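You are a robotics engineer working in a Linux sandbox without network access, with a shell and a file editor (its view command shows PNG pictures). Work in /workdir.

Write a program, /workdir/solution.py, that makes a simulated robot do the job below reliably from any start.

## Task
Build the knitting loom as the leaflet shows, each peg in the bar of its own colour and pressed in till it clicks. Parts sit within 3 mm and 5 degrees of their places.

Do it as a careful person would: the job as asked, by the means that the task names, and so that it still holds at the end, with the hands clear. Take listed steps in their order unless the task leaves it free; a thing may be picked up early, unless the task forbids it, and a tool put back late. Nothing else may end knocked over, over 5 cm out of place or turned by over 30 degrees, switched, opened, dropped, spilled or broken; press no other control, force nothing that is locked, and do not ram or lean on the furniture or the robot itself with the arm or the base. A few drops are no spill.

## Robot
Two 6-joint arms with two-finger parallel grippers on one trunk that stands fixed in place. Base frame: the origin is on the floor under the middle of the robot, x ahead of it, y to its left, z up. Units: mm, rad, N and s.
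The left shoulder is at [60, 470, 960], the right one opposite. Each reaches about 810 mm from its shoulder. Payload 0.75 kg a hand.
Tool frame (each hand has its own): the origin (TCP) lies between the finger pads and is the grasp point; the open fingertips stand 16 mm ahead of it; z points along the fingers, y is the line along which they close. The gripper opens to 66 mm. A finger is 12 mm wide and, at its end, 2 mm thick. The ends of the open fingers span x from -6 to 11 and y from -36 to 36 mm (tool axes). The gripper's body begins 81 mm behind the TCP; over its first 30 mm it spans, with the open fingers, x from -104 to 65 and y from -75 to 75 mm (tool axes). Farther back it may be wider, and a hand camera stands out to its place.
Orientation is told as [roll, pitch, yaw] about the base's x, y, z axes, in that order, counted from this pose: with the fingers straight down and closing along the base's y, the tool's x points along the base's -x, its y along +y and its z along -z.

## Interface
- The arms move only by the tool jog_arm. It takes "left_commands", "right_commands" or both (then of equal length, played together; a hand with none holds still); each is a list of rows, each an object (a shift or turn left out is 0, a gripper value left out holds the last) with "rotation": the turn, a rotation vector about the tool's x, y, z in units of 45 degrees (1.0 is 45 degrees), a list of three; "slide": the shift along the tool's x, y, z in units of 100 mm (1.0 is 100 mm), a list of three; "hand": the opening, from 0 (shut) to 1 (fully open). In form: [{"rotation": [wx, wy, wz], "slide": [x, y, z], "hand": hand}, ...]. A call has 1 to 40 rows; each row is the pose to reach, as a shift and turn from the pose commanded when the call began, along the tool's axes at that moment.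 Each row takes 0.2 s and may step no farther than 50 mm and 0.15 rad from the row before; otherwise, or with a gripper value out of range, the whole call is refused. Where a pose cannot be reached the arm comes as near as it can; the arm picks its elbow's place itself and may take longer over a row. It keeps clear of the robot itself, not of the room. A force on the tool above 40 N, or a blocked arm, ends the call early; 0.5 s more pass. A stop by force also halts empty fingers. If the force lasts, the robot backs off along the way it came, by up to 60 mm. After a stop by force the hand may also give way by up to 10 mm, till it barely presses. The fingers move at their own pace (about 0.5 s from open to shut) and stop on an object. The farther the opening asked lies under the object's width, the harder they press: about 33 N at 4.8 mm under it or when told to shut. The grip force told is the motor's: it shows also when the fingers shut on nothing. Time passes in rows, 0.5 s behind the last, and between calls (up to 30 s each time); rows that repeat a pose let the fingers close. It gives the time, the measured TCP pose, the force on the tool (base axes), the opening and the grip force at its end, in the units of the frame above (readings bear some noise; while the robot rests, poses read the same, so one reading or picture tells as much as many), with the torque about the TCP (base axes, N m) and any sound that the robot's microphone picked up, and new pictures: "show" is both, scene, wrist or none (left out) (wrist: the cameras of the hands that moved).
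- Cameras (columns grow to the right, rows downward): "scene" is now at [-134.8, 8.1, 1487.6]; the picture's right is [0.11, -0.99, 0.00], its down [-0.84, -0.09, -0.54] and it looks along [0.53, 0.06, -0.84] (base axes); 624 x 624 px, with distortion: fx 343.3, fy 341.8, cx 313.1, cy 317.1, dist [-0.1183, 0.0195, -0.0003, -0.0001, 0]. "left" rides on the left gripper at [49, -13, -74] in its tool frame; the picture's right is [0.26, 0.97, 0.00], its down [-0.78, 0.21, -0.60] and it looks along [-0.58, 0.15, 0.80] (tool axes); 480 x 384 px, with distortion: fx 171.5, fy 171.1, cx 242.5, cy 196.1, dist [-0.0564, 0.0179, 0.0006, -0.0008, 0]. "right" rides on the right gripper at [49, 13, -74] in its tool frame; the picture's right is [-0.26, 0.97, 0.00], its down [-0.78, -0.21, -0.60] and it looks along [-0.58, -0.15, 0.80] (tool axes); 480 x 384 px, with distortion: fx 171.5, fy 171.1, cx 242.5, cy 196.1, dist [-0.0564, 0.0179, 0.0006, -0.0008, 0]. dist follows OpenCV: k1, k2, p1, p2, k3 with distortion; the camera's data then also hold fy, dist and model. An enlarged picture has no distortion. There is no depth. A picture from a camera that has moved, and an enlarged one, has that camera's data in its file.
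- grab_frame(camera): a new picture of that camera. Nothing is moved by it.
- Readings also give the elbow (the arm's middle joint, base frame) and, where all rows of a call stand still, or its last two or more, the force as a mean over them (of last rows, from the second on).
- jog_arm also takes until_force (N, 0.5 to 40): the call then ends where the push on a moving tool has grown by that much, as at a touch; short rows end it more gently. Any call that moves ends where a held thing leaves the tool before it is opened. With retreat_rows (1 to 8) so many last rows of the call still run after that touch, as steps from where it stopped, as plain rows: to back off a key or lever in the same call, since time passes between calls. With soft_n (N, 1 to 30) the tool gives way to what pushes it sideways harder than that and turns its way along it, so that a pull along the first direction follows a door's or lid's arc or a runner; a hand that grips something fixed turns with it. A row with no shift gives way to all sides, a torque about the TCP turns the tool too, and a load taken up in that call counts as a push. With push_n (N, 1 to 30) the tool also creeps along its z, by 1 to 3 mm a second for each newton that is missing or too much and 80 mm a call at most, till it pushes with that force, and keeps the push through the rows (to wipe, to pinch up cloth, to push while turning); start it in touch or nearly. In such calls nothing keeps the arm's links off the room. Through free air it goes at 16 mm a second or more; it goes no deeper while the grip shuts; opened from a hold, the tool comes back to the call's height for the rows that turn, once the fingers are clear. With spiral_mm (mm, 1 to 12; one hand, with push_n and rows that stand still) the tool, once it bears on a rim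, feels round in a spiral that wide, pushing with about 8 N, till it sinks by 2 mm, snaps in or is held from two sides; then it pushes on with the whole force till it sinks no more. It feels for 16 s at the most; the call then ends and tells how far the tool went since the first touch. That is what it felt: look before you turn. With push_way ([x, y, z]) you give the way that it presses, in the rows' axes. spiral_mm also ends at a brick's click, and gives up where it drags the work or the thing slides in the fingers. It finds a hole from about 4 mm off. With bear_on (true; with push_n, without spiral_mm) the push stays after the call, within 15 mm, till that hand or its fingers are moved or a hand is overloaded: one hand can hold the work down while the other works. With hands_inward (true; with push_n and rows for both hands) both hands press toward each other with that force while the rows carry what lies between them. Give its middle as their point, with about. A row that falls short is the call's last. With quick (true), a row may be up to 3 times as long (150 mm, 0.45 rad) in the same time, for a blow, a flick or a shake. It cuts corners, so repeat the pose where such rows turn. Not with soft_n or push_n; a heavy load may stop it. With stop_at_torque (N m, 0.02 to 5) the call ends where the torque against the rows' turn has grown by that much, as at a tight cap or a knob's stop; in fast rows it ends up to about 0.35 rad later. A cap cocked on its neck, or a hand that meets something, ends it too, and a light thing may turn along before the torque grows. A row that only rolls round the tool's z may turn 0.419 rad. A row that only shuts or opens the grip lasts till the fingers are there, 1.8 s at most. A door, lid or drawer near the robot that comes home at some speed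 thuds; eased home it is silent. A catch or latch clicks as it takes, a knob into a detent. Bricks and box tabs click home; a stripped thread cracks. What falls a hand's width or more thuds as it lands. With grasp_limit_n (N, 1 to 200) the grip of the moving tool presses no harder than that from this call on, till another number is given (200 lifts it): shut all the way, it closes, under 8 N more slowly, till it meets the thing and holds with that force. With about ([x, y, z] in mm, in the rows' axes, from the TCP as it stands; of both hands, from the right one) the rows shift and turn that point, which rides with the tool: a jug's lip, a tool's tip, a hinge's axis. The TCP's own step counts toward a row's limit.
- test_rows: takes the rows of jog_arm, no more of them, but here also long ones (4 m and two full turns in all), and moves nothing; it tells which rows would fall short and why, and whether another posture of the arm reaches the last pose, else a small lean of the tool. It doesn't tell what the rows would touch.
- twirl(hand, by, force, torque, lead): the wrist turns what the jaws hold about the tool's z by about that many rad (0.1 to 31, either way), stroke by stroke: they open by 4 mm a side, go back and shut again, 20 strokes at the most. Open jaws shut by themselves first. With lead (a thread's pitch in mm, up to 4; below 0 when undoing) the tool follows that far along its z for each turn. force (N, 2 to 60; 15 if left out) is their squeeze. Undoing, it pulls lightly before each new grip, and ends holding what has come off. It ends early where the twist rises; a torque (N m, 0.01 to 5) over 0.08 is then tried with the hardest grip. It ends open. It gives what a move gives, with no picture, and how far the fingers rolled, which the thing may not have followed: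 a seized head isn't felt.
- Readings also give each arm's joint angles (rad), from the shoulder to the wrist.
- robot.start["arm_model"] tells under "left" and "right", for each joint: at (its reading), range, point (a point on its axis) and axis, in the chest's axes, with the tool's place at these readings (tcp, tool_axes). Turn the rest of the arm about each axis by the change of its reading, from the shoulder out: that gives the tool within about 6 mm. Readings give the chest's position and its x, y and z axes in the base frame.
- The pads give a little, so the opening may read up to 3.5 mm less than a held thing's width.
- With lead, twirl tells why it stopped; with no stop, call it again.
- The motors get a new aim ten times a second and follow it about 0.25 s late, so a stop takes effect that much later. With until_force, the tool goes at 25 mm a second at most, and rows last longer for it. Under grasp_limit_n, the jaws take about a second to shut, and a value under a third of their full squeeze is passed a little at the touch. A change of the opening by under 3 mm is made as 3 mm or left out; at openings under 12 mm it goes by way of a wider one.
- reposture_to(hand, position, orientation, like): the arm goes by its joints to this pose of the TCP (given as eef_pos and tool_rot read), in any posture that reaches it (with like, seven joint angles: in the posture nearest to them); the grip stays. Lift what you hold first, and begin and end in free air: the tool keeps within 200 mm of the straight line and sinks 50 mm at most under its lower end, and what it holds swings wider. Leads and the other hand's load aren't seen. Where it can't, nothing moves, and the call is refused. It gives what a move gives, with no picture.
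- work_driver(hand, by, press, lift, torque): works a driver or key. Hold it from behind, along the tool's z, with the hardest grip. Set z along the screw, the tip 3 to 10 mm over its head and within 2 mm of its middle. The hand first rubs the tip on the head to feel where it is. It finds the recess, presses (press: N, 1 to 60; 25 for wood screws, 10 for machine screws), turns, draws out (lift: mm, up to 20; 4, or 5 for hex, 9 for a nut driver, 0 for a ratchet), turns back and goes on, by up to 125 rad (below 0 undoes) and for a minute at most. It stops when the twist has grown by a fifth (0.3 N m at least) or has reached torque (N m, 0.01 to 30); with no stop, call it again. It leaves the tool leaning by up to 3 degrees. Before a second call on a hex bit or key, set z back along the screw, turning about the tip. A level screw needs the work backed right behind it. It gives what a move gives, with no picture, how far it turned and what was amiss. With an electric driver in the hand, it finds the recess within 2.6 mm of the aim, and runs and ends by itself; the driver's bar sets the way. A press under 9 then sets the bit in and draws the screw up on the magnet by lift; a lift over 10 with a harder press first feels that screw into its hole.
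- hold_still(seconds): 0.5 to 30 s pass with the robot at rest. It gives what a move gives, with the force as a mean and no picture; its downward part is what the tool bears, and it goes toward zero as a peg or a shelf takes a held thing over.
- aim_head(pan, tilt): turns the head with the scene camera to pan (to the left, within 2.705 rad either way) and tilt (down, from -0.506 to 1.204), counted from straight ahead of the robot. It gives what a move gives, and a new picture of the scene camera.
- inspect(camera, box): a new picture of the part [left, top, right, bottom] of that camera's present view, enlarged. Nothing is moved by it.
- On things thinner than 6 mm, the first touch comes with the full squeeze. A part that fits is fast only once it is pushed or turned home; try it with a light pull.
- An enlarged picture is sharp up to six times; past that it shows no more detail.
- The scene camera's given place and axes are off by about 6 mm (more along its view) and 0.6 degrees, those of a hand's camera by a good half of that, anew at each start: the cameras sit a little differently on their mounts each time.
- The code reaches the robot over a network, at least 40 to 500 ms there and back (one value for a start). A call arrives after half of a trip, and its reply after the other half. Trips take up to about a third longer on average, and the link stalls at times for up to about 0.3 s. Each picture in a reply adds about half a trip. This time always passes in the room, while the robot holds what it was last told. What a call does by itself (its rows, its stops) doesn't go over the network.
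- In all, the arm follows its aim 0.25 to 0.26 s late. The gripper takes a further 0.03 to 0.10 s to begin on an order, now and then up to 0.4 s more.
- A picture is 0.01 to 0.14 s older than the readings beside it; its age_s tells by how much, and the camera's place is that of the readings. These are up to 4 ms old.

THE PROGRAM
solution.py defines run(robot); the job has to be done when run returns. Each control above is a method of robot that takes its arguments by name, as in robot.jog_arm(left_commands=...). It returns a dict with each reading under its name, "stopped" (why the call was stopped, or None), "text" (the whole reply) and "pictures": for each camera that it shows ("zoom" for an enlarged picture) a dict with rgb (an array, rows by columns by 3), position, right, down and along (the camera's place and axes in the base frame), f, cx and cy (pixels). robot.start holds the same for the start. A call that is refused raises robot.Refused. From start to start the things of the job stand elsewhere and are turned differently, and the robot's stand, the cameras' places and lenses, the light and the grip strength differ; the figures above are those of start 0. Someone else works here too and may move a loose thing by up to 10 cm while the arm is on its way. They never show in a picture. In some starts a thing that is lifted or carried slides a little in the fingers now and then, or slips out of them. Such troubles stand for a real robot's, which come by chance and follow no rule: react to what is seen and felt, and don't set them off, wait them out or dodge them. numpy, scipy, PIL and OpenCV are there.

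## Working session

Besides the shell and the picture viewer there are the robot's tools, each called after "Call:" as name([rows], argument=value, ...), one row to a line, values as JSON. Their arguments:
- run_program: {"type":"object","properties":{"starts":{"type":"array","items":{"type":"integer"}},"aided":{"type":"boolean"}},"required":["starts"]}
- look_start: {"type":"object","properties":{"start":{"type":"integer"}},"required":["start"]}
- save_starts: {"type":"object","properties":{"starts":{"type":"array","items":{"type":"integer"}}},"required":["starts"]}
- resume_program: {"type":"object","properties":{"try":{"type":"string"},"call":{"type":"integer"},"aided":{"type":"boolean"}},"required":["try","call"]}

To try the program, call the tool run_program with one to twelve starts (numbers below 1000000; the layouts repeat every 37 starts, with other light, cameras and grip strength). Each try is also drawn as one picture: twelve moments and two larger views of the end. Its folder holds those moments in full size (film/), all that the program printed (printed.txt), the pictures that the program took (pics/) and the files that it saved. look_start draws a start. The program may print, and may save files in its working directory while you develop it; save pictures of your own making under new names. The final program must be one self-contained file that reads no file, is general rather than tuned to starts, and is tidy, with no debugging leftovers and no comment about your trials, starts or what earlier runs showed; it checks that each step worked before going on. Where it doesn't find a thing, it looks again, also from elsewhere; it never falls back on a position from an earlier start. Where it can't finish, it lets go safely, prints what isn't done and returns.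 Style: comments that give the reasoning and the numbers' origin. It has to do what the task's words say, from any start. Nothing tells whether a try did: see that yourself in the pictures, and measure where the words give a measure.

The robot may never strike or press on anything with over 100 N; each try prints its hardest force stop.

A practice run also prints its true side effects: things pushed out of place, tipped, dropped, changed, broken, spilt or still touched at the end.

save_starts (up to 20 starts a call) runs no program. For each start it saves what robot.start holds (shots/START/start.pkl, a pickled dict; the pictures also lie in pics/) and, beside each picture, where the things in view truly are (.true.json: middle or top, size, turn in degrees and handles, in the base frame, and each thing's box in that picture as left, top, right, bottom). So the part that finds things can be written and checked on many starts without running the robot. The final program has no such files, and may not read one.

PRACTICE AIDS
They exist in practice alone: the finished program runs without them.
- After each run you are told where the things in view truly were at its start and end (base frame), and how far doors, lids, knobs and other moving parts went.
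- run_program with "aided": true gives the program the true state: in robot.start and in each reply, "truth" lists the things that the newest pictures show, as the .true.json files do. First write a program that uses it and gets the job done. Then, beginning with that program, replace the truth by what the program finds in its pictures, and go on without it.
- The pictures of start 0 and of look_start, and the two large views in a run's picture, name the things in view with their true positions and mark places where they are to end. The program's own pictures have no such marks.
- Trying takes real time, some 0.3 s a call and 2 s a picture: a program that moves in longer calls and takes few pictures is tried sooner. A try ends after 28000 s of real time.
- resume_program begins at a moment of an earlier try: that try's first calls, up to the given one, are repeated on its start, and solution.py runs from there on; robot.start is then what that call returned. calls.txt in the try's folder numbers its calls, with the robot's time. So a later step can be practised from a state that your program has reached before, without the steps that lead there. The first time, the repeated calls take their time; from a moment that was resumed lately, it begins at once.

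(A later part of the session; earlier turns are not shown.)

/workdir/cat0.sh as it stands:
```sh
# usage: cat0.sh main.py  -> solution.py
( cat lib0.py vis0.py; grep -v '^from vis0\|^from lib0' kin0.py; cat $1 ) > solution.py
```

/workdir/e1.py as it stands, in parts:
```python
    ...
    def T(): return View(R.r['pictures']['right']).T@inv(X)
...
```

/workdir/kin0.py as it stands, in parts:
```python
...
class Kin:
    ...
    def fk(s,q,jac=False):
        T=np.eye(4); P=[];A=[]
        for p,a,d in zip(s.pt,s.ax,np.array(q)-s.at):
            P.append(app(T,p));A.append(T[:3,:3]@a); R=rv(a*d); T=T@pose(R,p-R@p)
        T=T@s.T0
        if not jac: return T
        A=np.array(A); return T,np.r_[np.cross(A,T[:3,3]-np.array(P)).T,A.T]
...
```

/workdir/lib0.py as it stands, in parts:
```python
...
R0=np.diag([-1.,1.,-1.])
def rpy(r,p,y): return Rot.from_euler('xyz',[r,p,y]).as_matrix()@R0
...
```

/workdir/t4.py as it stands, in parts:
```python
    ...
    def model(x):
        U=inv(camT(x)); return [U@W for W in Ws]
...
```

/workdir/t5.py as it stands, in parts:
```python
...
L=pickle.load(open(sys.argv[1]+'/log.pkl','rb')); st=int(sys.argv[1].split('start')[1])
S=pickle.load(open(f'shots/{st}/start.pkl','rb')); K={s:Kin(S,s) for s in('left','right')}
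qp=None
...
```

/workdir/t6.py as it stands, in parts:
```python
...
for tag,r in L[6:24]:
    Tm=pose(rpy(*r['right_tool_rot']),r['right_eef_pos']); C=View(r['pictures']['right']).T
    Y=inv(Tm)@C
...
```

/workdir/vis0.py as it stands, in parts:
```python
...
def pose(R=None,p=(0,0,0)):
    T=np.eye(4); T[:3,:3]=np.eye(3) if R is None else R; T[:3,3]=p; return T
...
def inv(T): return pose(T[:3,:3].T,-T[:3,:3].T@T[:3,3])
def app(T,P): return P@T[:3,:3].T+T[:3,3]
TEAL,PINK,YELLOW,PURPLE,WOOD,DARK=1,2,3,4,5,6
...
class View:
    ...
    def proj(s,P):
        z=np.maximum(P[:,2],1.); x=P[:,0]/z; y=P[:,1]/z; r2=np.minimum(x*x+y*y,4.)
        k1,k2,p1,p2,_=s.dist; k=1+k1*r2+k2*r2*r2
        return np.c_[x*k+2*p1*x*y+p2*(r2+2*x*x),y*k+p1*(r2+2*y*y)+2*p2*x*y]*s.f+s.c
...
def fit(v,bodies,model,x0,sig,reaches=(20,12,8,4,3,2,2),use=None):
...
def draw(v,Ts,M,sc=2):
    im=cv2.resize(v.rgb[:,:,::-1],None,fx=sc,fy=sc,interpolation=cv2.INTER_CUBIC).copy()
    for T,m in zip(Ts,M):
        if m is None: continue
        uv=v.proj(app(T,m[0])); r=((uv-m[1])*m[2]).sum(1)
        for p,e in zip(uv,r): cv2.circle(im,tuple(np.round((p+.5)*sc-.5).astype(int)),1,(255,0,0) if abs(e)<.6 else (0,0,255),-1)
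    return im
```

```bash
cd /workdir; python3 - <<'E'
import pickle,numpy as np,cv2,glob
from kin0 import *
from lib0 import R0
S=pickle.load(open('shots/3/start.pkl','rb'));k=Kin(S,'right')
f=lambda a,n=7:''.join(f'{x:{n}.1f}' for x in a)
e=lambda T:Rot.from_matrix(T[:3,:3]@R0).as_euler('xyz')*1e3
L=pickle.load(open('runs/010_start3/log.pkl','rb'))
for i,(c,q,F,M,t) in enumerate(L[:36]):
    C=k.fk(c);T=k.fk(q); qq=q.copy(); qq[1:3]=c[1:3]; print(f(e(C)),'|',f(e(k.fk(qq))),'|',f(C[:3,3]),f(T[:3,3]))
L=pickle.load(open('runs/011_start3/log.pkl','rb'))
for l in L[:22]:
    C=k.fk(l[0]);T=k.fk(l[1]); print(f(C[:3,3]),'|',f(T[:3,3]),f(e(T)))
E
```

```text
   -0.0 -600.0  950.0 |    -4.3 -598.4  951.0 |   380.0   20.0  840.0   382.5   19.6  843.9
    2.3 -596.9  947.6 |    -5.8 -596.8  951.9 |   379.4   20.3  838.6   381.9   20.1  844.2
    4.5 -593.9  945.1 |     0.8 -587.7  944.7 |   378.7   20.5  837.2   381.0   19.7  841.7
    6.7 -590.8  942.7 |     1.1 -586.2  945.5 |   378.1   20.8  835.8   380.4   20.1  841.6
    8.9 -587.7  940.3 |     0.7 -586.5  946.8 |   377.5   21.1  834.5   379.6   20.6  839.9
   11.1 -584.6  938.0 |     6.9 -578.1  941.3 |   376.8   21.3  833.1   378.6   20.4  837.9
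   13.2 -581.6  935.6 |     6.9 -577.0  941.4 |   376.2   21.6  831.7   378.4   20.0  836.7
   15.4 -578.5  933.3 |    12.4 -576.3  929.8 |   375.5   21.8  830.3   377.2   20.2  834.3
   17.5 -575.4  930.9 |    11.8 -576.3  932.7 |   374.9   22.1  828.9   376.8   21.4  832.9
   15.4 -578.5  933.3 |    11.1 -569.5  938.8 |   375.5   21.8  830.3   376.2   21.6  832.8
   13.2 -581.6  935.6 |    11.0 -570.9  938.6 |   376.2   21.6  831.7   376.6   21.6  832.8
   11.1 -584.6  938.0 |     9.9 -574.1  939.7 |   376.8   21.3  833.1   376.9   21.1  832.6
    8.9 -587.7  940.3 |     0.5 -576.5  946.6 |   377.5   21.1  834.5   378.3   20.9  833.0
    6.7 -590.8  942.7 |     0.5 -578.5  946.7 |   378.1   20.8  835.8   378.3   21.0  833.0
    4.5 -593.9  945.1 |     1.4 -587.7  945.6 |   378.7   20.5  837.2   379.1   21.0  833.1
    2.3 -596.9  947.6 |     1.5 -589.7  945.4 |   379.4   20.3  838.6   379.1   20.7  832.8
   -0.0 -600.0  950.0 |     1.1 -591.4  945.8 |   380.0   20.0  840.0   379.3   20.5  832.7
   -2.3 -603.0  952.5 |    -0.1 -594.0  946.0 |   380.6   19.7  841.4   380.4   19.3  832.5
   -4.6 -606.1  954.9 |    -8.4 -601.4  958.2 |   381.3   19.5  842.8   380.1   18.5  831.5
   -6.9 -609.1  957.4 |   -10.5 -603.2  961.1 |   381.9   19.2  844.2   380.9   18.0  831.6
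   -9.3 -612.2  959.9 |   -11.6 -606.5  960.4 |   382.5   18.9  845.5   382.3   16.9  831.2
  -11.6 -615.2  962.4 |   -11.5 -608.3  960.3 |   383.1   18.6  846.9   382.3   16.8  831.3
  -14.0 -618.2  965.0 |   -14.4 -610.2  964.1 |   383.7   18.3  848.3   382.7   16.3  831.5
  -16.5 -621.2  967.5 |   -24.8 -613.4  969.1 |   384.3   18.0  849.7   384.2   14.7  832.3
  -18.9 -624.2  970.1 |   -25.4 -615.3  969.7 |   384.9   17.7  851.1   384.1   14.9  833.7
  -21.4 -627.2  972.7 |   -22.1 -617.6  976.7 |   385.6   17.4  852.5   385.1   14.8  836.2
  -23.9 -630.2  975.3 |   -30.8 -620.6  980.5 |   386.2   17.1  853.9   386.3   14.0  837.6
  -26.4 -633.1  977.9 |   -26.4 -625.9  978.3 |   386.8   16.8  855.3   385.7   14.0  838.1
  -28.9 -636.1  980.5 |   -36.7 -628.3  984.5 |   387.4   16.5  856.6   387.0   13.1  840.0
  -31.5 -639.1  983.2 |   -32.5 -631.7  981.5 |   387.9   16.2  858.0   386.4   13.3  841.0
  -34.1 -642.0  985.8 |   -36.8 -637.6  986.5 |   388.5   15.9  859.4   387.5   13.0  843.6
  -36.7 -644.9  988.5 |   -38.8 -635.1  988.4 |   389.1   15.6  860.8   387.5   12.3  843.4
  -39.3 -647.9  991.2 |   -42.7 -642.0  991.9 |   389.7   15.2  862.2   388.5   12.6  845.1
  -42.0 -650.8  994.0 |   -43.5 -644.3  991.8 |   390.3   14.9  863.6   389.3   12.1  846.0
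  -44.6 -653.7  996.7 |   -42.7 -643.5  991.5 |   390.9   14.6  865.0   389.8   11.8  847.1
  -42.0 -650.8  994.0 |   -42.5 -641.8  991.3 |   390.3   14.9  863.6   389.8   11.8  847.4
  380.0   20.0  830.0 |   381.9   18.5  833.9    -4.6 -604.7  949.0
  380.0   20.0  830.0 |   382.0   18.7  833.9    -4.7 -605.1  949.2
  380.0   20.0  830.0 |   382.0   18.9  834.1    -4.7 -605.4  949.3
  379.6   20.3  830.0 |   381.7   19.5  834.0    -4.4 -605.7  948.7
  379.2   20.6  830.0 |   381.9   19.5  834.0    -4.5 -606.0  948.5
  378.7   20.8  830.0 |   381.9   19.7  834.0    -4.5 -606.1  948.6
  378.3   21.1  830.0 |   381.2   20.2  834.1    -3.8 -606.5  947.7
  377.9   21.4  830.0 |   380.6   20.6  834.0    -3.6 -606.3  947.5
  377.5   21.7  830.0 |   380.5   20.7  833.9    -3.6 -606.3  947.7
  377.1   21.9  830.0 |   379.9   21.3  833.7    -2.6 -606.5  946.4
  376.7   22.2  830.0 |   379.8   21.5  833.7    -2.8 -606.6  946.8
  377.1   21.9  830.0 |   379.7   21.8  833.7    -2.8 -606.7  946.9
  377.5   21.7  830.0 |   379.8   21.9  833.6    -2.8 -606.7  947.1
  377.9   21.4  830.0 |   379.8   21.9  833.6    -2.8 -606.7  947.0
  378.3   21.1  830.0 |   379.8   21.9  833.5    -3.1 -606.5  948.1
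  378.7   20.8  830.0 |   379.8   21.9  833.4    -3.1 -606.3  947.9
  379.2   20.6  830.0 |   379.8   21.8  833.3    -3.0 -606.1  947.8
  379.6   20.3  830.0 |   380.8   21.1  833.2    -4.3 -605.7  949.6
  380.0   20.0  830.0 |   380.8   21.0  833.0    -4.2 -605.4  949.4
  380.4   19.7  830.0 |   381.1   20.7  832.8    -4.5 -605.1  949.6
  380.8   19.4  830.0 |   381.3   20.2  832.8    -4.9 -604.6  950.3
  380.6   19.2  829.5 |   381.7   19.9  832.7    -5.0 -604.4  950.1
```

```bash
cd /workdir
python3 - <<'E'
import cv2,numpy as np
d='runs/007_start0/pics/'
a=cv2.imread(d+'009_zoom.png')[200:330,70:400]; b=cv2.imread(d+'038_zoom.png')[240:370,70:400]
g=lambda x:(255*(x/255.)**.6).astype(np.uint8)
cv2.imwrite('m.png',np.vstack([cv2.resize(g(x),None,fx=3,fy=3,interpolation=cv2.INTER_CUBIC) for x in (a,b)]))
E
```

```text
(no output)
```

View /workdir/m.png

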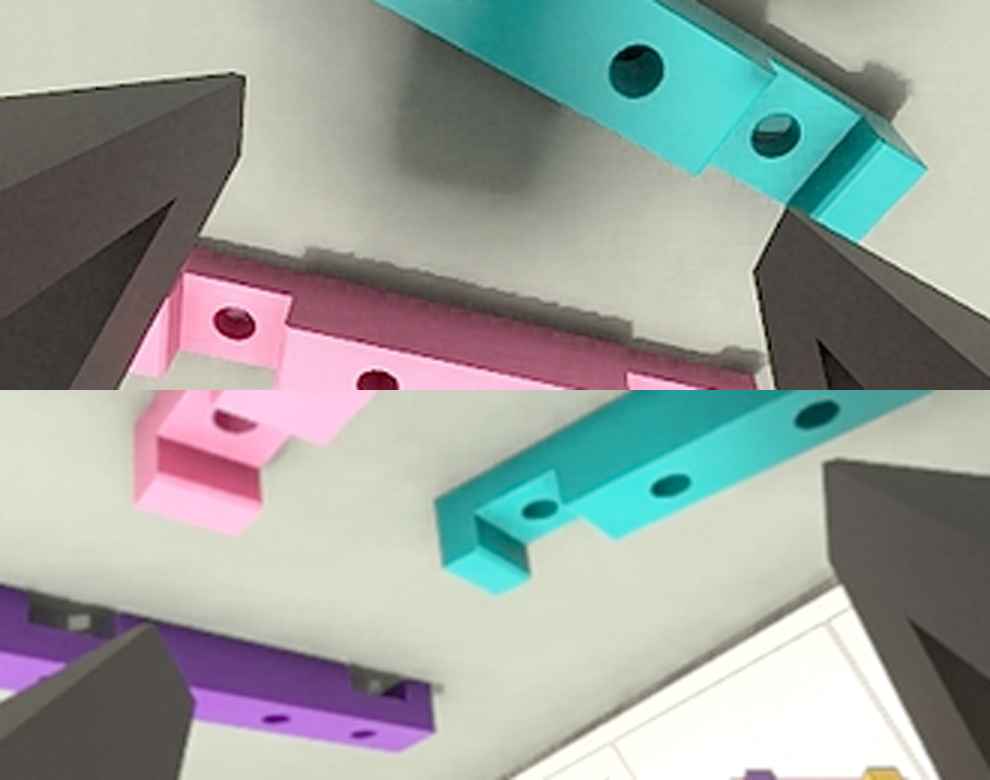

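```bash
cd /workdir; cat > t8.py <<'E'
from kin0 import *
from vis0 import *
import pickle
np.set_printoptions(suppress=True,precision=2,linewidth=170)
class Fingers:
    colour=DARK
    def __init__(s,p,w=66):
        x0,x1,z,y,a,th,dx,dy=p; E=[]
        for sg in(-1,1):
            m=np.array([1,sg,1.]); Y=w/2+y
            for P,Q,o in(((x0,Y,z),(x1,Y,z),(0,-1,1)),((x0,Y,z),(x0-a*20,Y,z-20),(0,-1,0)),((x1,Y+th,z),(x1+dx*20,Y+th+dy*20,z-20),(1,0,1))):
                P=np.array(P)*m;Q=np.array(Q)*m
                for t in np.linspace(.12,.88,12): E.append(np.r_[P+(Q-P)*t,(Q-P)/np.linalg.norm(Q-P),o*m])
        s.E=np.array(E)
    def hit(s,e,P): return np.zeros(len(P),bool)
    def edges(s,e): return s.E[:,:3],s.E[:,3:6],s.E[:,6:],np.zeros(len(s.E),bool)
p=np.array([-6,6,16,0,.3,1.5,.3,.4])
D=[]
for st in range(20):
    S=pickle.load(open(f'shots/{st}/start.pkl','rb'))
    for side in('left','right'):
        v=View(S['pictures'][side]); X=inv(v.T)@pose(rpy(*S[side+'_tool_rot']),S[side+'_eef_pos']); D.append([v,X,np.zeros(3),66])
for it in range(8):
    F=Fingers(p); Hs=np.zeros((8,8));g=np.zeros(8); R=[];ims=[]
    for d in D:
        v,X,h,w=d; model=lambda h:[X@pose(None,h)]
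        h,res,M,sd=fit(v,[F],model,np.zeros(3),[5,5,5],(14,10,6,4,3,2) if it>3 else (14,10,6,4)); d[2]=h; R.append((len(res),np.median(abs(res))))
        m=M[0]; idx=[np.argmin(((F.E[:,:3]-q)**2).sum(1)) for q in m[0]]
        f=lambda p,h:((v.proj(app(model(h)[0],Fingers(p).E[idx,:3]))-m[1])*m[2]).sum(1)
        r=f(p,h); Jp=np.array([(f(p+e*1e-3,h)-r)*1e3 for e in np.eye(8)]).T; Jh=np.array([(f(p,h+e*1e-3)-r)*1e3 for e in np.eye(3)]).T
        ww=1/(1+(r/(1.5 if it<4 else .4))**2); A=np.linalg.inv(Jh.T@(Jh*ww[:,None])+np.eye(3)*.04); B=Jp.T@(Jh*ww[:,None])
        Hs+=Jp.T@(Jp*ww[:,None])-B@A@B.T; g+=Jp.T@(ww*r)-B@A@(Jh.T@(ww*r)+.04*h)
        ims.append(draw(v,model(h),M,2)[260:480,280:680])
    p=p-np.linalg.solve(Hs+np.diag([.1,.1,.1,.1,1,1,1,1]),g); H=np.array([d[2] for d in D]); print(p,np.mean(R,0),H.mean(0),H.std(0))
print(np.c_[H,R][:12])
cv2.imwrite('m.png',np.vstack([np.hstack(ims[:4]),np.hstack(ims[4:8])]))
E
python3 t8.py
```

```text
[-1.22  8.16 15.34 -0.41  0.25  2.44  0.21  0.42] [67.08  0.84] [ 1.76 -0.16 -0.07] [2.65 2.08 2.71]
[ 0.5   9.59 12.78 -1.55  0.19  2.47  0.21  0.39] [71.28  0.25] [ 0.33 -0.05  0.11] [2.97 2.26 3.68]
[ 1.75 10.66 10.52 -2.37  0.18  2.37  0.21  0.39] [71.3   0.23] [ 0.2  -0.04 -0.19] [2.87 2.13 3.59]
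[ 2.75 11.5   8.74 -3.01  0.18  2.26  0.21  0.4 ] [71.25  0.24] [ 0.14 -0.04 -0.16] [2.79 2.09 3.5 ]
[ 3.61 12.13  7.25 -3.53  0.19  2.32  0.21  0.4 ] [70.33  0.22] [ 0.11 -0.04 -0.12] [2.73 2.09 3.42]
[ 4.32 12.67  6.03 -3.97  0.2   2.35  0.21  0.41] [70.65  0.21] [ 0.09 -0.03 -0.08] [2.71 2.15 3.4 ]
[ 4.87 13.1   5.09 -4.31  0.2   2.32  0.21  0.41] [70.3  0.2] [ 0.07 -0.03 -0.05] [2.65 2.17 3.32]
[ 5.34 13.47  4.28 -4.6   0.2   2.33  0.21  0.41] [70.58  0.2 ] [ 0.07 -0.02 -0.07] [2.64 2.24 3.31]
[[-2.09 -1.82  0.9  71.    0.16]
 [ 1.5  -1.49 -5.34 72.    0.17]
 [-0.05  0.62  1.49 71.    0.2 ]
 [ 2.22  1.45 -1.26 72.    0.14]
 [-2.77 -2.06  2.68 71.    0.13]
 [ 1.38  1.56 -0.48 72.    0.22]
 [-1.22  2.71  1.72 72.    0.12]
 [ 3.67 -0.69 -1.38 72.    0.19]
 [-2.26 -0.27 -0.56 72.    0.44]
 [-2.65  0.26  3.97 72.    0.21]
 [ 2.71 -1.01 -1.65 68.    0.24]
 [ 2.63  0.2   5.07 64.    0.13]]
```

View /workdir/m.png

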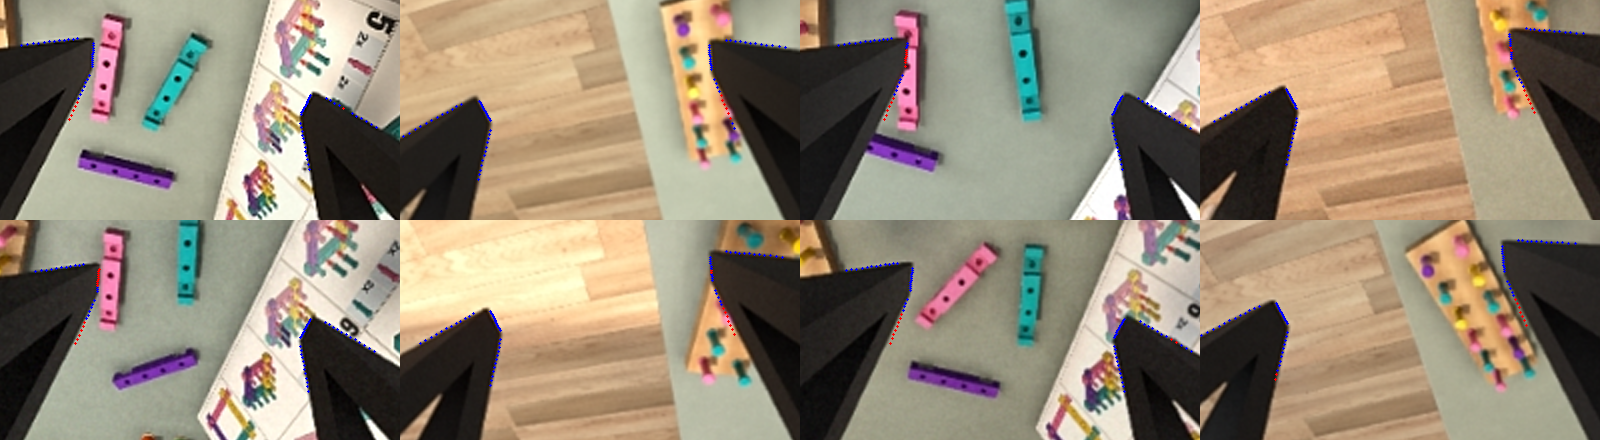

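```bash
cd /workdir && ls && cat lib0.py && cat kin0.py && cat cat0.sh
```

```text
cat0.sh
e1.py
kin0.py
lib0.py
m.png
m2.png
mont.py
pics
plot.py
runs
shots
solution.py
start0
t1.pkl
t1.py
t2.py
t3.py
t4.py
t5.py
t6.py
t7.py
t8.py
tab.py
vis0.py
import numpy as np, cv2, pickle
from scipy.spatial.transform import Rotation as Rot
R0=np.diag([-1.,1.,-1.])
def rpy(r,p,y): return Rot.from_euler('xyz',[r,p,y]).as_matrix()@R0
class Arm:
    def __init__(s,robot,side):
        s.robot=robot; s.side=side; s.take(robot.start); s.p=s.mp.copy(); s.R=s.mR.copy(); s.g=1.0
    def take(s,r):
        s.r=r
        s.mp=np.array(r[s.side+'_eef_pos'],float); s.mR=rpy(*r[s.side+'_tool_rot'])
        s.f=np.array(r[s.side+'_contact_force']); s.w=r[s.side+'_width']
    def move(s,p=None,R=None,g=None,step=30,hold=0,**kw):
        p=s.p if p is None else np.array(p,float); R=s.R if R is None else R
        d=s.R.T@(p-s.p); w=Rot.from_matrix(s.R.T@R).as_rotvec()
        n=int(max(1,np.ceil(np.linalg.norm(d)/step),np.ceil(np.linalg.norm(w)/0.13)))
        if g is not None: s.g=g
        rows=[{'slide':list(d*i/n/100),'rotation':list(w*i/n/(np.pi/4)),'hand':s.g} for i in range(1,n+1)]
        rows+=[rows[-1]]*hold
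        r=s.robot.jog_arm(**{s.side+'_commands':rows},**kw)
        s.take(r); s.p=p; s.R=R
        if not getattr(s,'quiet',0): print(s.side[0],'cmd',p.round(1),'err',(s.mp-p).round(1),'rot',np.degrees(Rot.from_matrix(s.mR@R.T).as_rotvec()).round(1),'F',s.f,'w',s.w,r['stopped'] or '')
        return r
import numpy as np
from vis0 import pose,rv,inv,app,Rot
from lib0 import rpy
J6=[0,1,3,4,5,6]
class Kin:
    def __init__(s,start,side):
        m=start['arm_model'][side]; C=pose(np.array(start['chest axes']).T,start['chest position'])
        s.at=np.array(m['at'])[J6]; s.pt=app(C,np.array(m['point'])[J6]); a=np.array(m['axis'])[J6]; s.ax=a/np.linalg.norm(a,axis=1)[:,None]
        u,_,vt=np.linalg.svd(np.array(m['tool_axes']).T); s.T0=C@pose(u@vt,m['tcp']); s.rng=np.array(m['range'])[J6]
    def fk(s,q,jac=False):
        T=np.eye(4); P=[];A=[]
        for p,a,d in zip(s.pt,s.ax,np.array(q)-s.at):
            P.append(app(T,p));A.append(T[:3,:3]@a); R=rv(a*d); T=T@pose(R,p-R@p)
        T=T@s.T0
        if not jac: return T
        A=np.array(A); return T,np.r_[np.cross(A,T[:3,3]-np.array(P)).T,A.T]
    def ik(s,T,q):
        q=np.array(q,float)
        for i in range(30):
            U,J=s.fk(q,True); e=np.r_[T[:3,3]-U[:3,3],Rot.from_matrix(T[:3,:3]@U[:3,:3].T).as_rotvec()]
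            W=np.r_[1,1,1,200,200,200]; J=J*W[:,None]; e=e*W
            d=np.linalg.solve(J.T@J+.5*np.eye(6),J.T@e); q+=d*min(1,.3/max(abs(d).max(),1e-9))
            if abs(d).max()<1e-6: break
        return q
# usage: cat0.sh main.py  -> solution.py
( cat lib0.py vis0.py; grep -v '^from vis0\|^from lib0' kin0.py; cat $1 ) > solution.py
```

```bash
cd /workdir && cat vis0.py && cat t8.py
```

```text
import numpy as np, cv2
from scipy.spatial.transform import Rotation as Rot
from scipy.ndimage import map_coordinates
from scipy.optimize import least_squares
def pose(R=None,p=(0,0,0)):
    T=np.eye(4); T[:3,:3]=np.eye(3) if R is None else R; T[:3,3]=p; return T
def rv(w): return Rot.from_rotvec(w).as_matrix()
def flat(x,y,yaw,z=740.): return pose(rv([0,0,yaw]),(x,y,z))
def inv(T): return pose(T[:3,:3].T,-T[:3,:3].T@T[:3,3])
def app(T,P): return P@T[:3,:3].T+T[:3,3]
TEAL,PINK,YELLOW,PURPLE,WOOD,DARK=1,2,3,4,5,6
def classify(rgb):
    hsv=cv2.cvtColor(cv2.GaussianBlur(rgb,(0,0),0.6).astype(np.float32)/255,cv2.COLOR_RGB2HSV)
    h,s,v=hsv[...,0],hsv[...,1],hsv[...,2]; c=s*v
    L=np.zeros(h.shape,np.uint8)
    L[(v<0.3)&(c<0.13)]=DARK
    L[(h>15)&(h<39)&(s>0.3)&(c>0.13)]=WOOD
    L[(h>155)&(h<205)&(s>0.4)&(c>0.1)]=TEAL
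    L[((h>312)|(h<3))&(s>0.25)&(c>0.17)]=PINK
    L[(h>39)&(h<66)&(s>0.5)&(c>0.2)]=YELLOW
    L[(h>245)&(h<305)&(s>0.4)&(c>0.1)]=PURPLE
    return L
class View:
    def __init__(s,pic):
        s.rgb=pic['rgb']; s.img=s.rgb.astype(np.float32)
        s.f=np.array([pic['f'],pic.get('fy',pic['f'])]); s.c=np.array([pic['cx'],pic['cy']])
        s.dist=np.array(pic.get('dist',np.zeros(5)),float)
        u,_,vt=np.linalg.svd(np.array([pic['right'],pic['down'],pic['along']]).T)
        s.T=pose(u@vt,pic['position']); s.lab=classify(s.rgb)
    def proj(s,P):
        z=np.maximum(P[:,2],1.); x=P[:,0]/z; y=P[:,1]/z; r2=np.minimum(x*x+y*y,4.)
        k1,k2,p1,p2,_=s.dist; k=1+k1*r2+k2*r2*r2
        return np.c_[x*k+2*p1*x*y+p2*(r2+2*x*x),y*k+p1*(r2+2*y*y)+2*p2*x*y]*s.f+s.c
def box_hit(lo,hi,e,P):
    d=P-e; d=np.where(abs(d)<1e-9,1e-9,d); a=(lo-e)/d; b=(hi-e)/d
    return np.maximum(np.minimum(a,b).max(1),0)<np.minimum(np.maximum(a,b).min(1),1)
class Prism:
    def __init__(s,colour,prof,w,holes,hr,boxes,step=1.5):
        s.colour=colour; s.boxes=[(np.array([a,-w,c])+.15,np.array([b,w,d])-.15) for a,b,c,d in boxes]
        prof=np.array(prof,float); n=len(prof)
        if np.sum(prof[:,0]*np.roll(prof[:,1],-1)-prof[:,1]*np.roll(prof[:,0],-1))<0: prof=prof[::-1]
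        E=[]
        N=[]
        for i in range(n):
            d=prof[(i+1)%n]-prof[i]; d/=np.linalg.norm(d); N.append(np.array([d[1],0,-d[0]]))
        def edge(a,b,n1,n2):
            a=np.array(a);b=np.array(b); l=np.linalg.norm(b-a); k=int(max(1,round(l/step))) if l>4 else 1
            for j in range(k): E.append(np.r_[a+(b-a)*(j+.5)/k,(b-a)/l,n1,n2])
        for i in range(n):
            a,b=prof[i],prof[(i+1)%n]
            for y in(-w,w): edge((a[0],y,a[1]),(b[0],y,b[1]),N[i],[0,np.sign(y),0])
            if np.cross(N[i-1],N[i])[1]<0: edge((a[0],-w,a[1]),(a[0],w,a[1]),N[i-1],N[i])
        s.E=np.array(E)
        a=np.arange(20)*np.pi/10; s.ring=np.c_[np.cos(a),np.sin(a),0*a]; s.holes=np.array(holes,float).reshape(-1,3); s.hr=hr
    def hit(s,e,P): return np.any([box_hit(lo,hi,e,P) for lo,hi in s.boxes],0)
    def edges(s,e):
        P,t,n1,n2=s.E[:,:3],s.E[:,3:6],s.E[:,6:9],s.E[:,9:]
        k=(((e-P)*n1).sum(1)>0)!=(((e-P)*n2).sum(1)>0)
        P,t,o=P[k],t[k],(n1+n2)[k]
        H=(s.holes[:,None]+s.hr*s.ring).reshape(-1,3); r=np.tile(s.ring,(len(s.holes),1))
        return np.r_[P,H],np.r_[t,np.cross([0,0,1],r)],np.r_[o,-r],np.r_[np.zeros(len(P),bool),np.ones(len(H),bool)]
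def bar(colour,n=10.5,d=9,c=1.,pitch=30,hr=4.15,L=66,w=10,H=18):
    q=1.5*pitch; prof=[(-L,0),(L,0),(L,H)]
    for x in(q,-q): prof+=[(x+n+c,H),(x+n,H-c),(x+n,H-d),(x-n,H-d),(x-n,H-c),(x-n-c,H)]
    prof+=[(-L,H)]
    boxes=[(-L,L,0,H-d),(-L,-q-n-c/2,0,H),(-q+n+c/2,q-n-c/2,0,H),(q+n+c/2,L,0,H)]
    holes=[(x*pitch,0,H) for x in(-1.5,-.5,.5,1.5)]
    if colour in(YELLOW,PURPLE):
        prof=[(x,H-z) for x,z in prof]; boxes=[(a,b,H-f,H-e) for a,b,e,f in boxes]
    else: holes[0]=(-q,0,H-d); holes[3]=(q,0,H-d)
    return Prism(colour,prof,w,holes,hr,boxes)
def rack(): return Prism(WOOD,[(-107,0),(107,0),(107,20),(-107,20)],34,[],3.5,[(-107,107,0,20)],3)
class Peg:
    def __init__(s,colour,prof):
        s.colour=colour; s.prof=np.array(prof,float)
    def hit(s,e,P):
        d=P-e; dz=np.where(abs(d[:,2:])<1e-9,1e-9,d[:,2:])
        z0,z1,r0,r1=s.prof[:-1,0],s.prof[1:,0],s.prof[:-1,1]-.1,s.prof[1:,1]-.1
        k=z1-z0>1e-3; z0,z1,r0,r1=z0[k],z1[k],r0[k],r1[k]
        a=(z0+.02-e[2])/dz; b=(z1-.02-e[2])/dz; lo=np.maximum(np.minimum(a,b),0); hi=np.minimum(np.maximum(a,b),1)
        m=(r1-r0)/(z1-z0); ra=r0+m*(e[2]-z0); rb=m*dz
        A=(d[:,:2]**2).sum(1)[:,None]-rb**2; B=(d[:,:2]@e[:2])[:,None]-ra*rb; C=e[:2]@e[:2]-ra**2
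        g=lambda t:A*t*t+2*B*t+C
        tm=np.clip(-B/np.where(abs(A)<1e-9,1e-9,A),lo,hi)
        return ((lo<hi)&(np.minimum(np.minimum(g(lo),g(hi)),g(tm))<0)).any(1)
    def edges(s,e):
        P=[];T=[];O=[]; a=np.arange(36)*np.pi/18; u=np.c_[np.cos(a),np.sin(a),0*a]; Z=np.array([0,0,1.])
        pr=np.r_[[[s.prof[0,0],0]],s.prof,[[s.prof[-1,0],0]]]; d=np.diff(pr,axis=0); d/=np.linalg.norm(d,axis=1)[:,None]
        for i,(z,r) in enumerate(s.prof):
            n1=u*d[i,0]-Z*d[i,1]; n2=u*d[i+1,0]-Z*d[i+1,1]; p=u*r+Z*z
            k=(((e-p)*n1).sum(1)>0)!=(((e-p)*n2).sum(1)>0)
            P.append(p[k]);T.append(np.cross(Z,u)[k]);O.append((n1+n2)[k])
        rho=np.hypot(e[0],e[1]); phi=np.arctan2(e[1],e[0])
        for (z0,r0),(z1,r1) in zip(s.prof[:-1],s.prof[1:]):
            if z1-z0<.3: continue
            cs=(r0+(r1-r0)/(z1-z0)*(e[2]-z0))/rho
            if abs(cs)>=1: continue
            for sg in(-1,1):
                b=phi+sg*np.arccos(cs); w=np.array([np.cos(b),np.sin(b),0]); k=int(np.ceil((z1-z0)/.8)); t=(np.arange(k)+.5)[:,None]/k
                P.append(w*(r0+(r1-r0)*t)+Z*(z0+(z1-z0)*t)); tt=w*(r1-r0)+Z*(z1-z0)
                T.append(np.tile(tt/np.linalg.norm(tt),(k,1))); O.append(np.tile(w,(k,1)))
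        P=np.vstack(P); return P,np.vstack(T),np.vstack(O),np.zeros(len(P),bool)
def measure(v,bodies,Ts,reach,use=None):
    """Ts: body->camera. returns list per body of (P local, uv found, normal, ishole)"""
    out=[]; Ti=[inv(T) for T in Ts]; H,W=v.lab.shape
    for i,(b,T) in enumerate(zip(bodies,Ts)):
        if use is not None and not use[i]: out.append(None); continue
        P,t,o,hole=b.edges(Ti[i][:3,3]); Pc=app(T,P); uv=v.proj(Pc)
        k=(Pc[:,2]>20)&(uv[:,0]>3)&(uv[:,0]<W-4)&(uv[:,1]>3)&(uv[:,1]<H-4)
        P,t,o,hole,Pc,uv=P[k],t[k],o[k],hole[k],Pc[k],uv[k]
        side=np.cross(Pc,t@T[:3,:3].T); side/=np.linalg.norm(side,axis=1)[:,None]; side*=np.sign((side*(o@T[:3,:3].T)).sum(1))[:,None]
        px=Pc[:,2:]/v.f[0]; far=(Pc+side*px*1.5)*3
        k=np.ones(len(P),bool)
        for c,U in zip(bodies,Ti):
            k&=~c.hit(U[:3,3],app(U,Pc))
            if c.colour==b.colour: k&=hole|~c.hit(U[:3,3],app(U,far))
        if reach>4: k&=~hole
        P,t,hole,Pc,uv,side=P[k],t[k],hole[k],Pc[k],uv[k],side[k]
        if len(P)==0: out.append(None); continue
        tt=v.proj(app(T,P+.1*t))-uv; n=np.c_[tt[:,1],-tt[:,0]]; n/=np.linalg.norm(n,axis=1)[:,None]+1e-12
        n*=np.sign((n*(v.proj(Pc+.1*side)-uv)).sum(1))[:,None]
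        s=np.arange(-reach-5,reach+5.01,.5); X=uv[:,None]+s[None,:,None]*n[:,None]
        Xf=X.astype(np.float32); C=cv2.remap(v.img,Xf[...,0],Xf[...,1],cv2.INTER_CUBIC,borderMode=cv2.BORDER_REPLICATE)
        L=cv2.remap(v.lab,Xf[...,0],Xf[...,1],cv2.INTER_NEAREST,borderMode=cv2.BORDER_REPLICATE)
        D=C[:,11:-9]-C[:,9:-11]; lum=D.mean(2)
        G=np.where(hole[:,None],np.maximum(-lum,0)*1.7,np.sqrt(((D-lum[...,None])**2).sum(2)+.3*lum**2))
        own=L==b.colour; ins=own[:,7:-13]|own[:,4:-16]|own[:,:-20]; outs=~own[:,14:-6]&((L[:,14:-6]!=DARK)|(L[:,16:-4]!=DARK))
        ok=ins&(outs|hole[:,None]); ss=s[10:-10]
        pk=np.zeros_like(ok); pk[:,1:-1]=(G[:,1:-1]>=G[:,:-2])&(G[:,1:-1]>G[:,2:])
        S=np.where(ok&pk&(G>10),G/(1+(ss/reach*1.5)**2),0); j=np.clip(S.argmax(1),1,len(ss)-2); r=np.arange(len(j)); k=S[r,j]>0
        a,m,c=G[r,j-1],G[r,j],G[r,j+1]; off=ss[j]+.25*(a-c)/np.minimum(a-2*m+c,-1e-6)
        out.append((P[k],(uv+off[:,None]*n)[k],n[k],hole[k],len(k),t[k]))
    return out
def fit(v,bodies,model,x0,sig,reaches=(20,12,8,4,3,2,2),use=None):
    x=np.array(x0,float); x0=x.copy(); sig=np.array(sig,float)
    for reach in reaches:
        M=measure(v,bodies,model(x),reach,use)
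        def res(x): return np.concatenate([((v.proj(app(T,m[0]))-m[1])*m[2]).sum(1) for T,m in zip(model(x),M) if m is not None]+[np.zeros(0)])
        for it in range(3):
            r=res(x); J=np.array([(res(x+e*sig*1e-3)-r)*1e3 for e in np.eye(len(x))]).T
            sc=max(.25,reach/6)*(2,1.4,1)[it]; w=1/(1+(r/sc)**2)/(sc*3)**2
            Hs=J.T@(J*w[:,None])+np.eye(len(x)); x=x-sig*np.linalg.solve(Hs,J.T@(w*r)+(x-x0)/sig)
    return x,res(x),M,np.sqrt(np.diag(np.linalg.inv(Hs)))*sig
def draw(v,Ts,M,sc=2):
    im=cv2.resize(v.rgb[:,:,::-1],None,fx=sc,fy=sc,interpolation=cv2.INTER_CUBIC).copy()
    for T,m in zip(Ts,M):
        if m is None: continue
        uv=v.proj(app(T,m[0])); r=((uv-m[1])*m[2]).sum(1)
        for p,e in zip(uv,r): cv2.circle(im,tuple(np.round((p+.5)*sc-.5).astype(int)),1,(255,0,0) if abs(e)<.6 else (0,0,255),-1)
    return im
from kin0 import *
from vis0 import *
import pickle
np.set_printoptions(suppress=True,precision=2,linewidth=170)
class Fingers:
    colour=DARK
    def __init__(s,p,w=66):
        x0,x1,z,y,a,th,dx,dy=p; E=[]
        for sg in(-1,1):
            m=np.array([1,sg,1.]); Y=w/2+y
            for P,Q,o in(((x0,Y,z),(x1,Y,z),(0,-1,1)),((x0,Y,z),(x0-a*20,Y,z-20),(0,-1,0)),((x1,Y+th,z),(x1+dx*20,Y+th+dy*20,z-20),(1,0,1))):
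                P=np.array(P)*m;Q=np.array(Q)*m
                for t in np.linspace(.12,.88,12): E.append(np.r_[P+(Q-P)*t,(Q-P)/np.linalg.norm(Q-P),o*m])
        s.E=np.array(E)
    def hit(s,e,P): return np.zeros(len(P),bool)
    def edges(s,e): return s.E[:,:3],s.E[:,3:6],s.E[:,6:],np.zeros(len(s.E),bool)
p=np.array([-6,6,16,0,.3,1.5,.3,.4])
D=[]
for st in range(20):
    S=pickle.load(open(f'shots/{st}/start.pkl','rb'))
    for side in('left','right'):
        v=View(S['pictures'][side]); X=inv(v.T)@pose(rpy(*S[side+'_tool_rot']),S[side+'_eef_pos']); D.append([v,X,np.zeros(3),66])
for it in range(8):
    F=Fingers(p); Hs=np.zeros((8,8));g=np.zeros(8); R=[];ims=[]
    for d in D:
        v,X,h,w=d; model=lambda h:[X@pose(None,h)]
        h,res,M,sd=fit(v,[F],model,np.zeros(3),[5,5,5],(14,10,6,4,3,2) if it>3 else (14,10,6,4)); d[2]=h; R.append((len(res),np.median(abs(res))))
        m=M[0]; idx=[np.argmin(((F.E[:,:3]-q)**2).sum(1)) for q in m[0]]
        f=lambda p,h:((v.proj(app(model(h)[0],Fingers(p).E[idx,:3]))-m[1])*m[2]).sum(1)
        r=f(p,h); Jp=np.array([(f(p+e*1e-3,h)-r)*1e3 for e in np.eye(8)]).T; Jh=np.array([(f(p,h+e*1e-3)-r)*1e3 for e in np.eye(3)]).T
        ww=1/(1+(r/(1.5 if it<4 else .4))**2); A=np.linalg.inv(Jh.T@(Jh*ww[:,None])+np.eye(3)*.04); B=Jp.T@(Jh*ww[:,None])
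        Hs+=Jp.T@(Jp*ww[:,None])-B@A@B.T; g+=Jp.T@(ww*r)-B@A@(Jh.T@(ww*r)+.04*h)
        ims.append(draw(v,model(h),M,2)[260:480,280:680])
    p=p-np.linalg.solve(Hs+np.diag([.1,.1,.1,.1,1,1,1,1]),g); H=np.array([d[2] for d in D]); print(p,np.mean(R,0),H.mean(0),H.std(0))
print(np.c_[H,R][:12])
cv2.imwrite('m.png',np.vstack([np.hstack(ims[:4]),np.hstack(ims[4:8])]))
```

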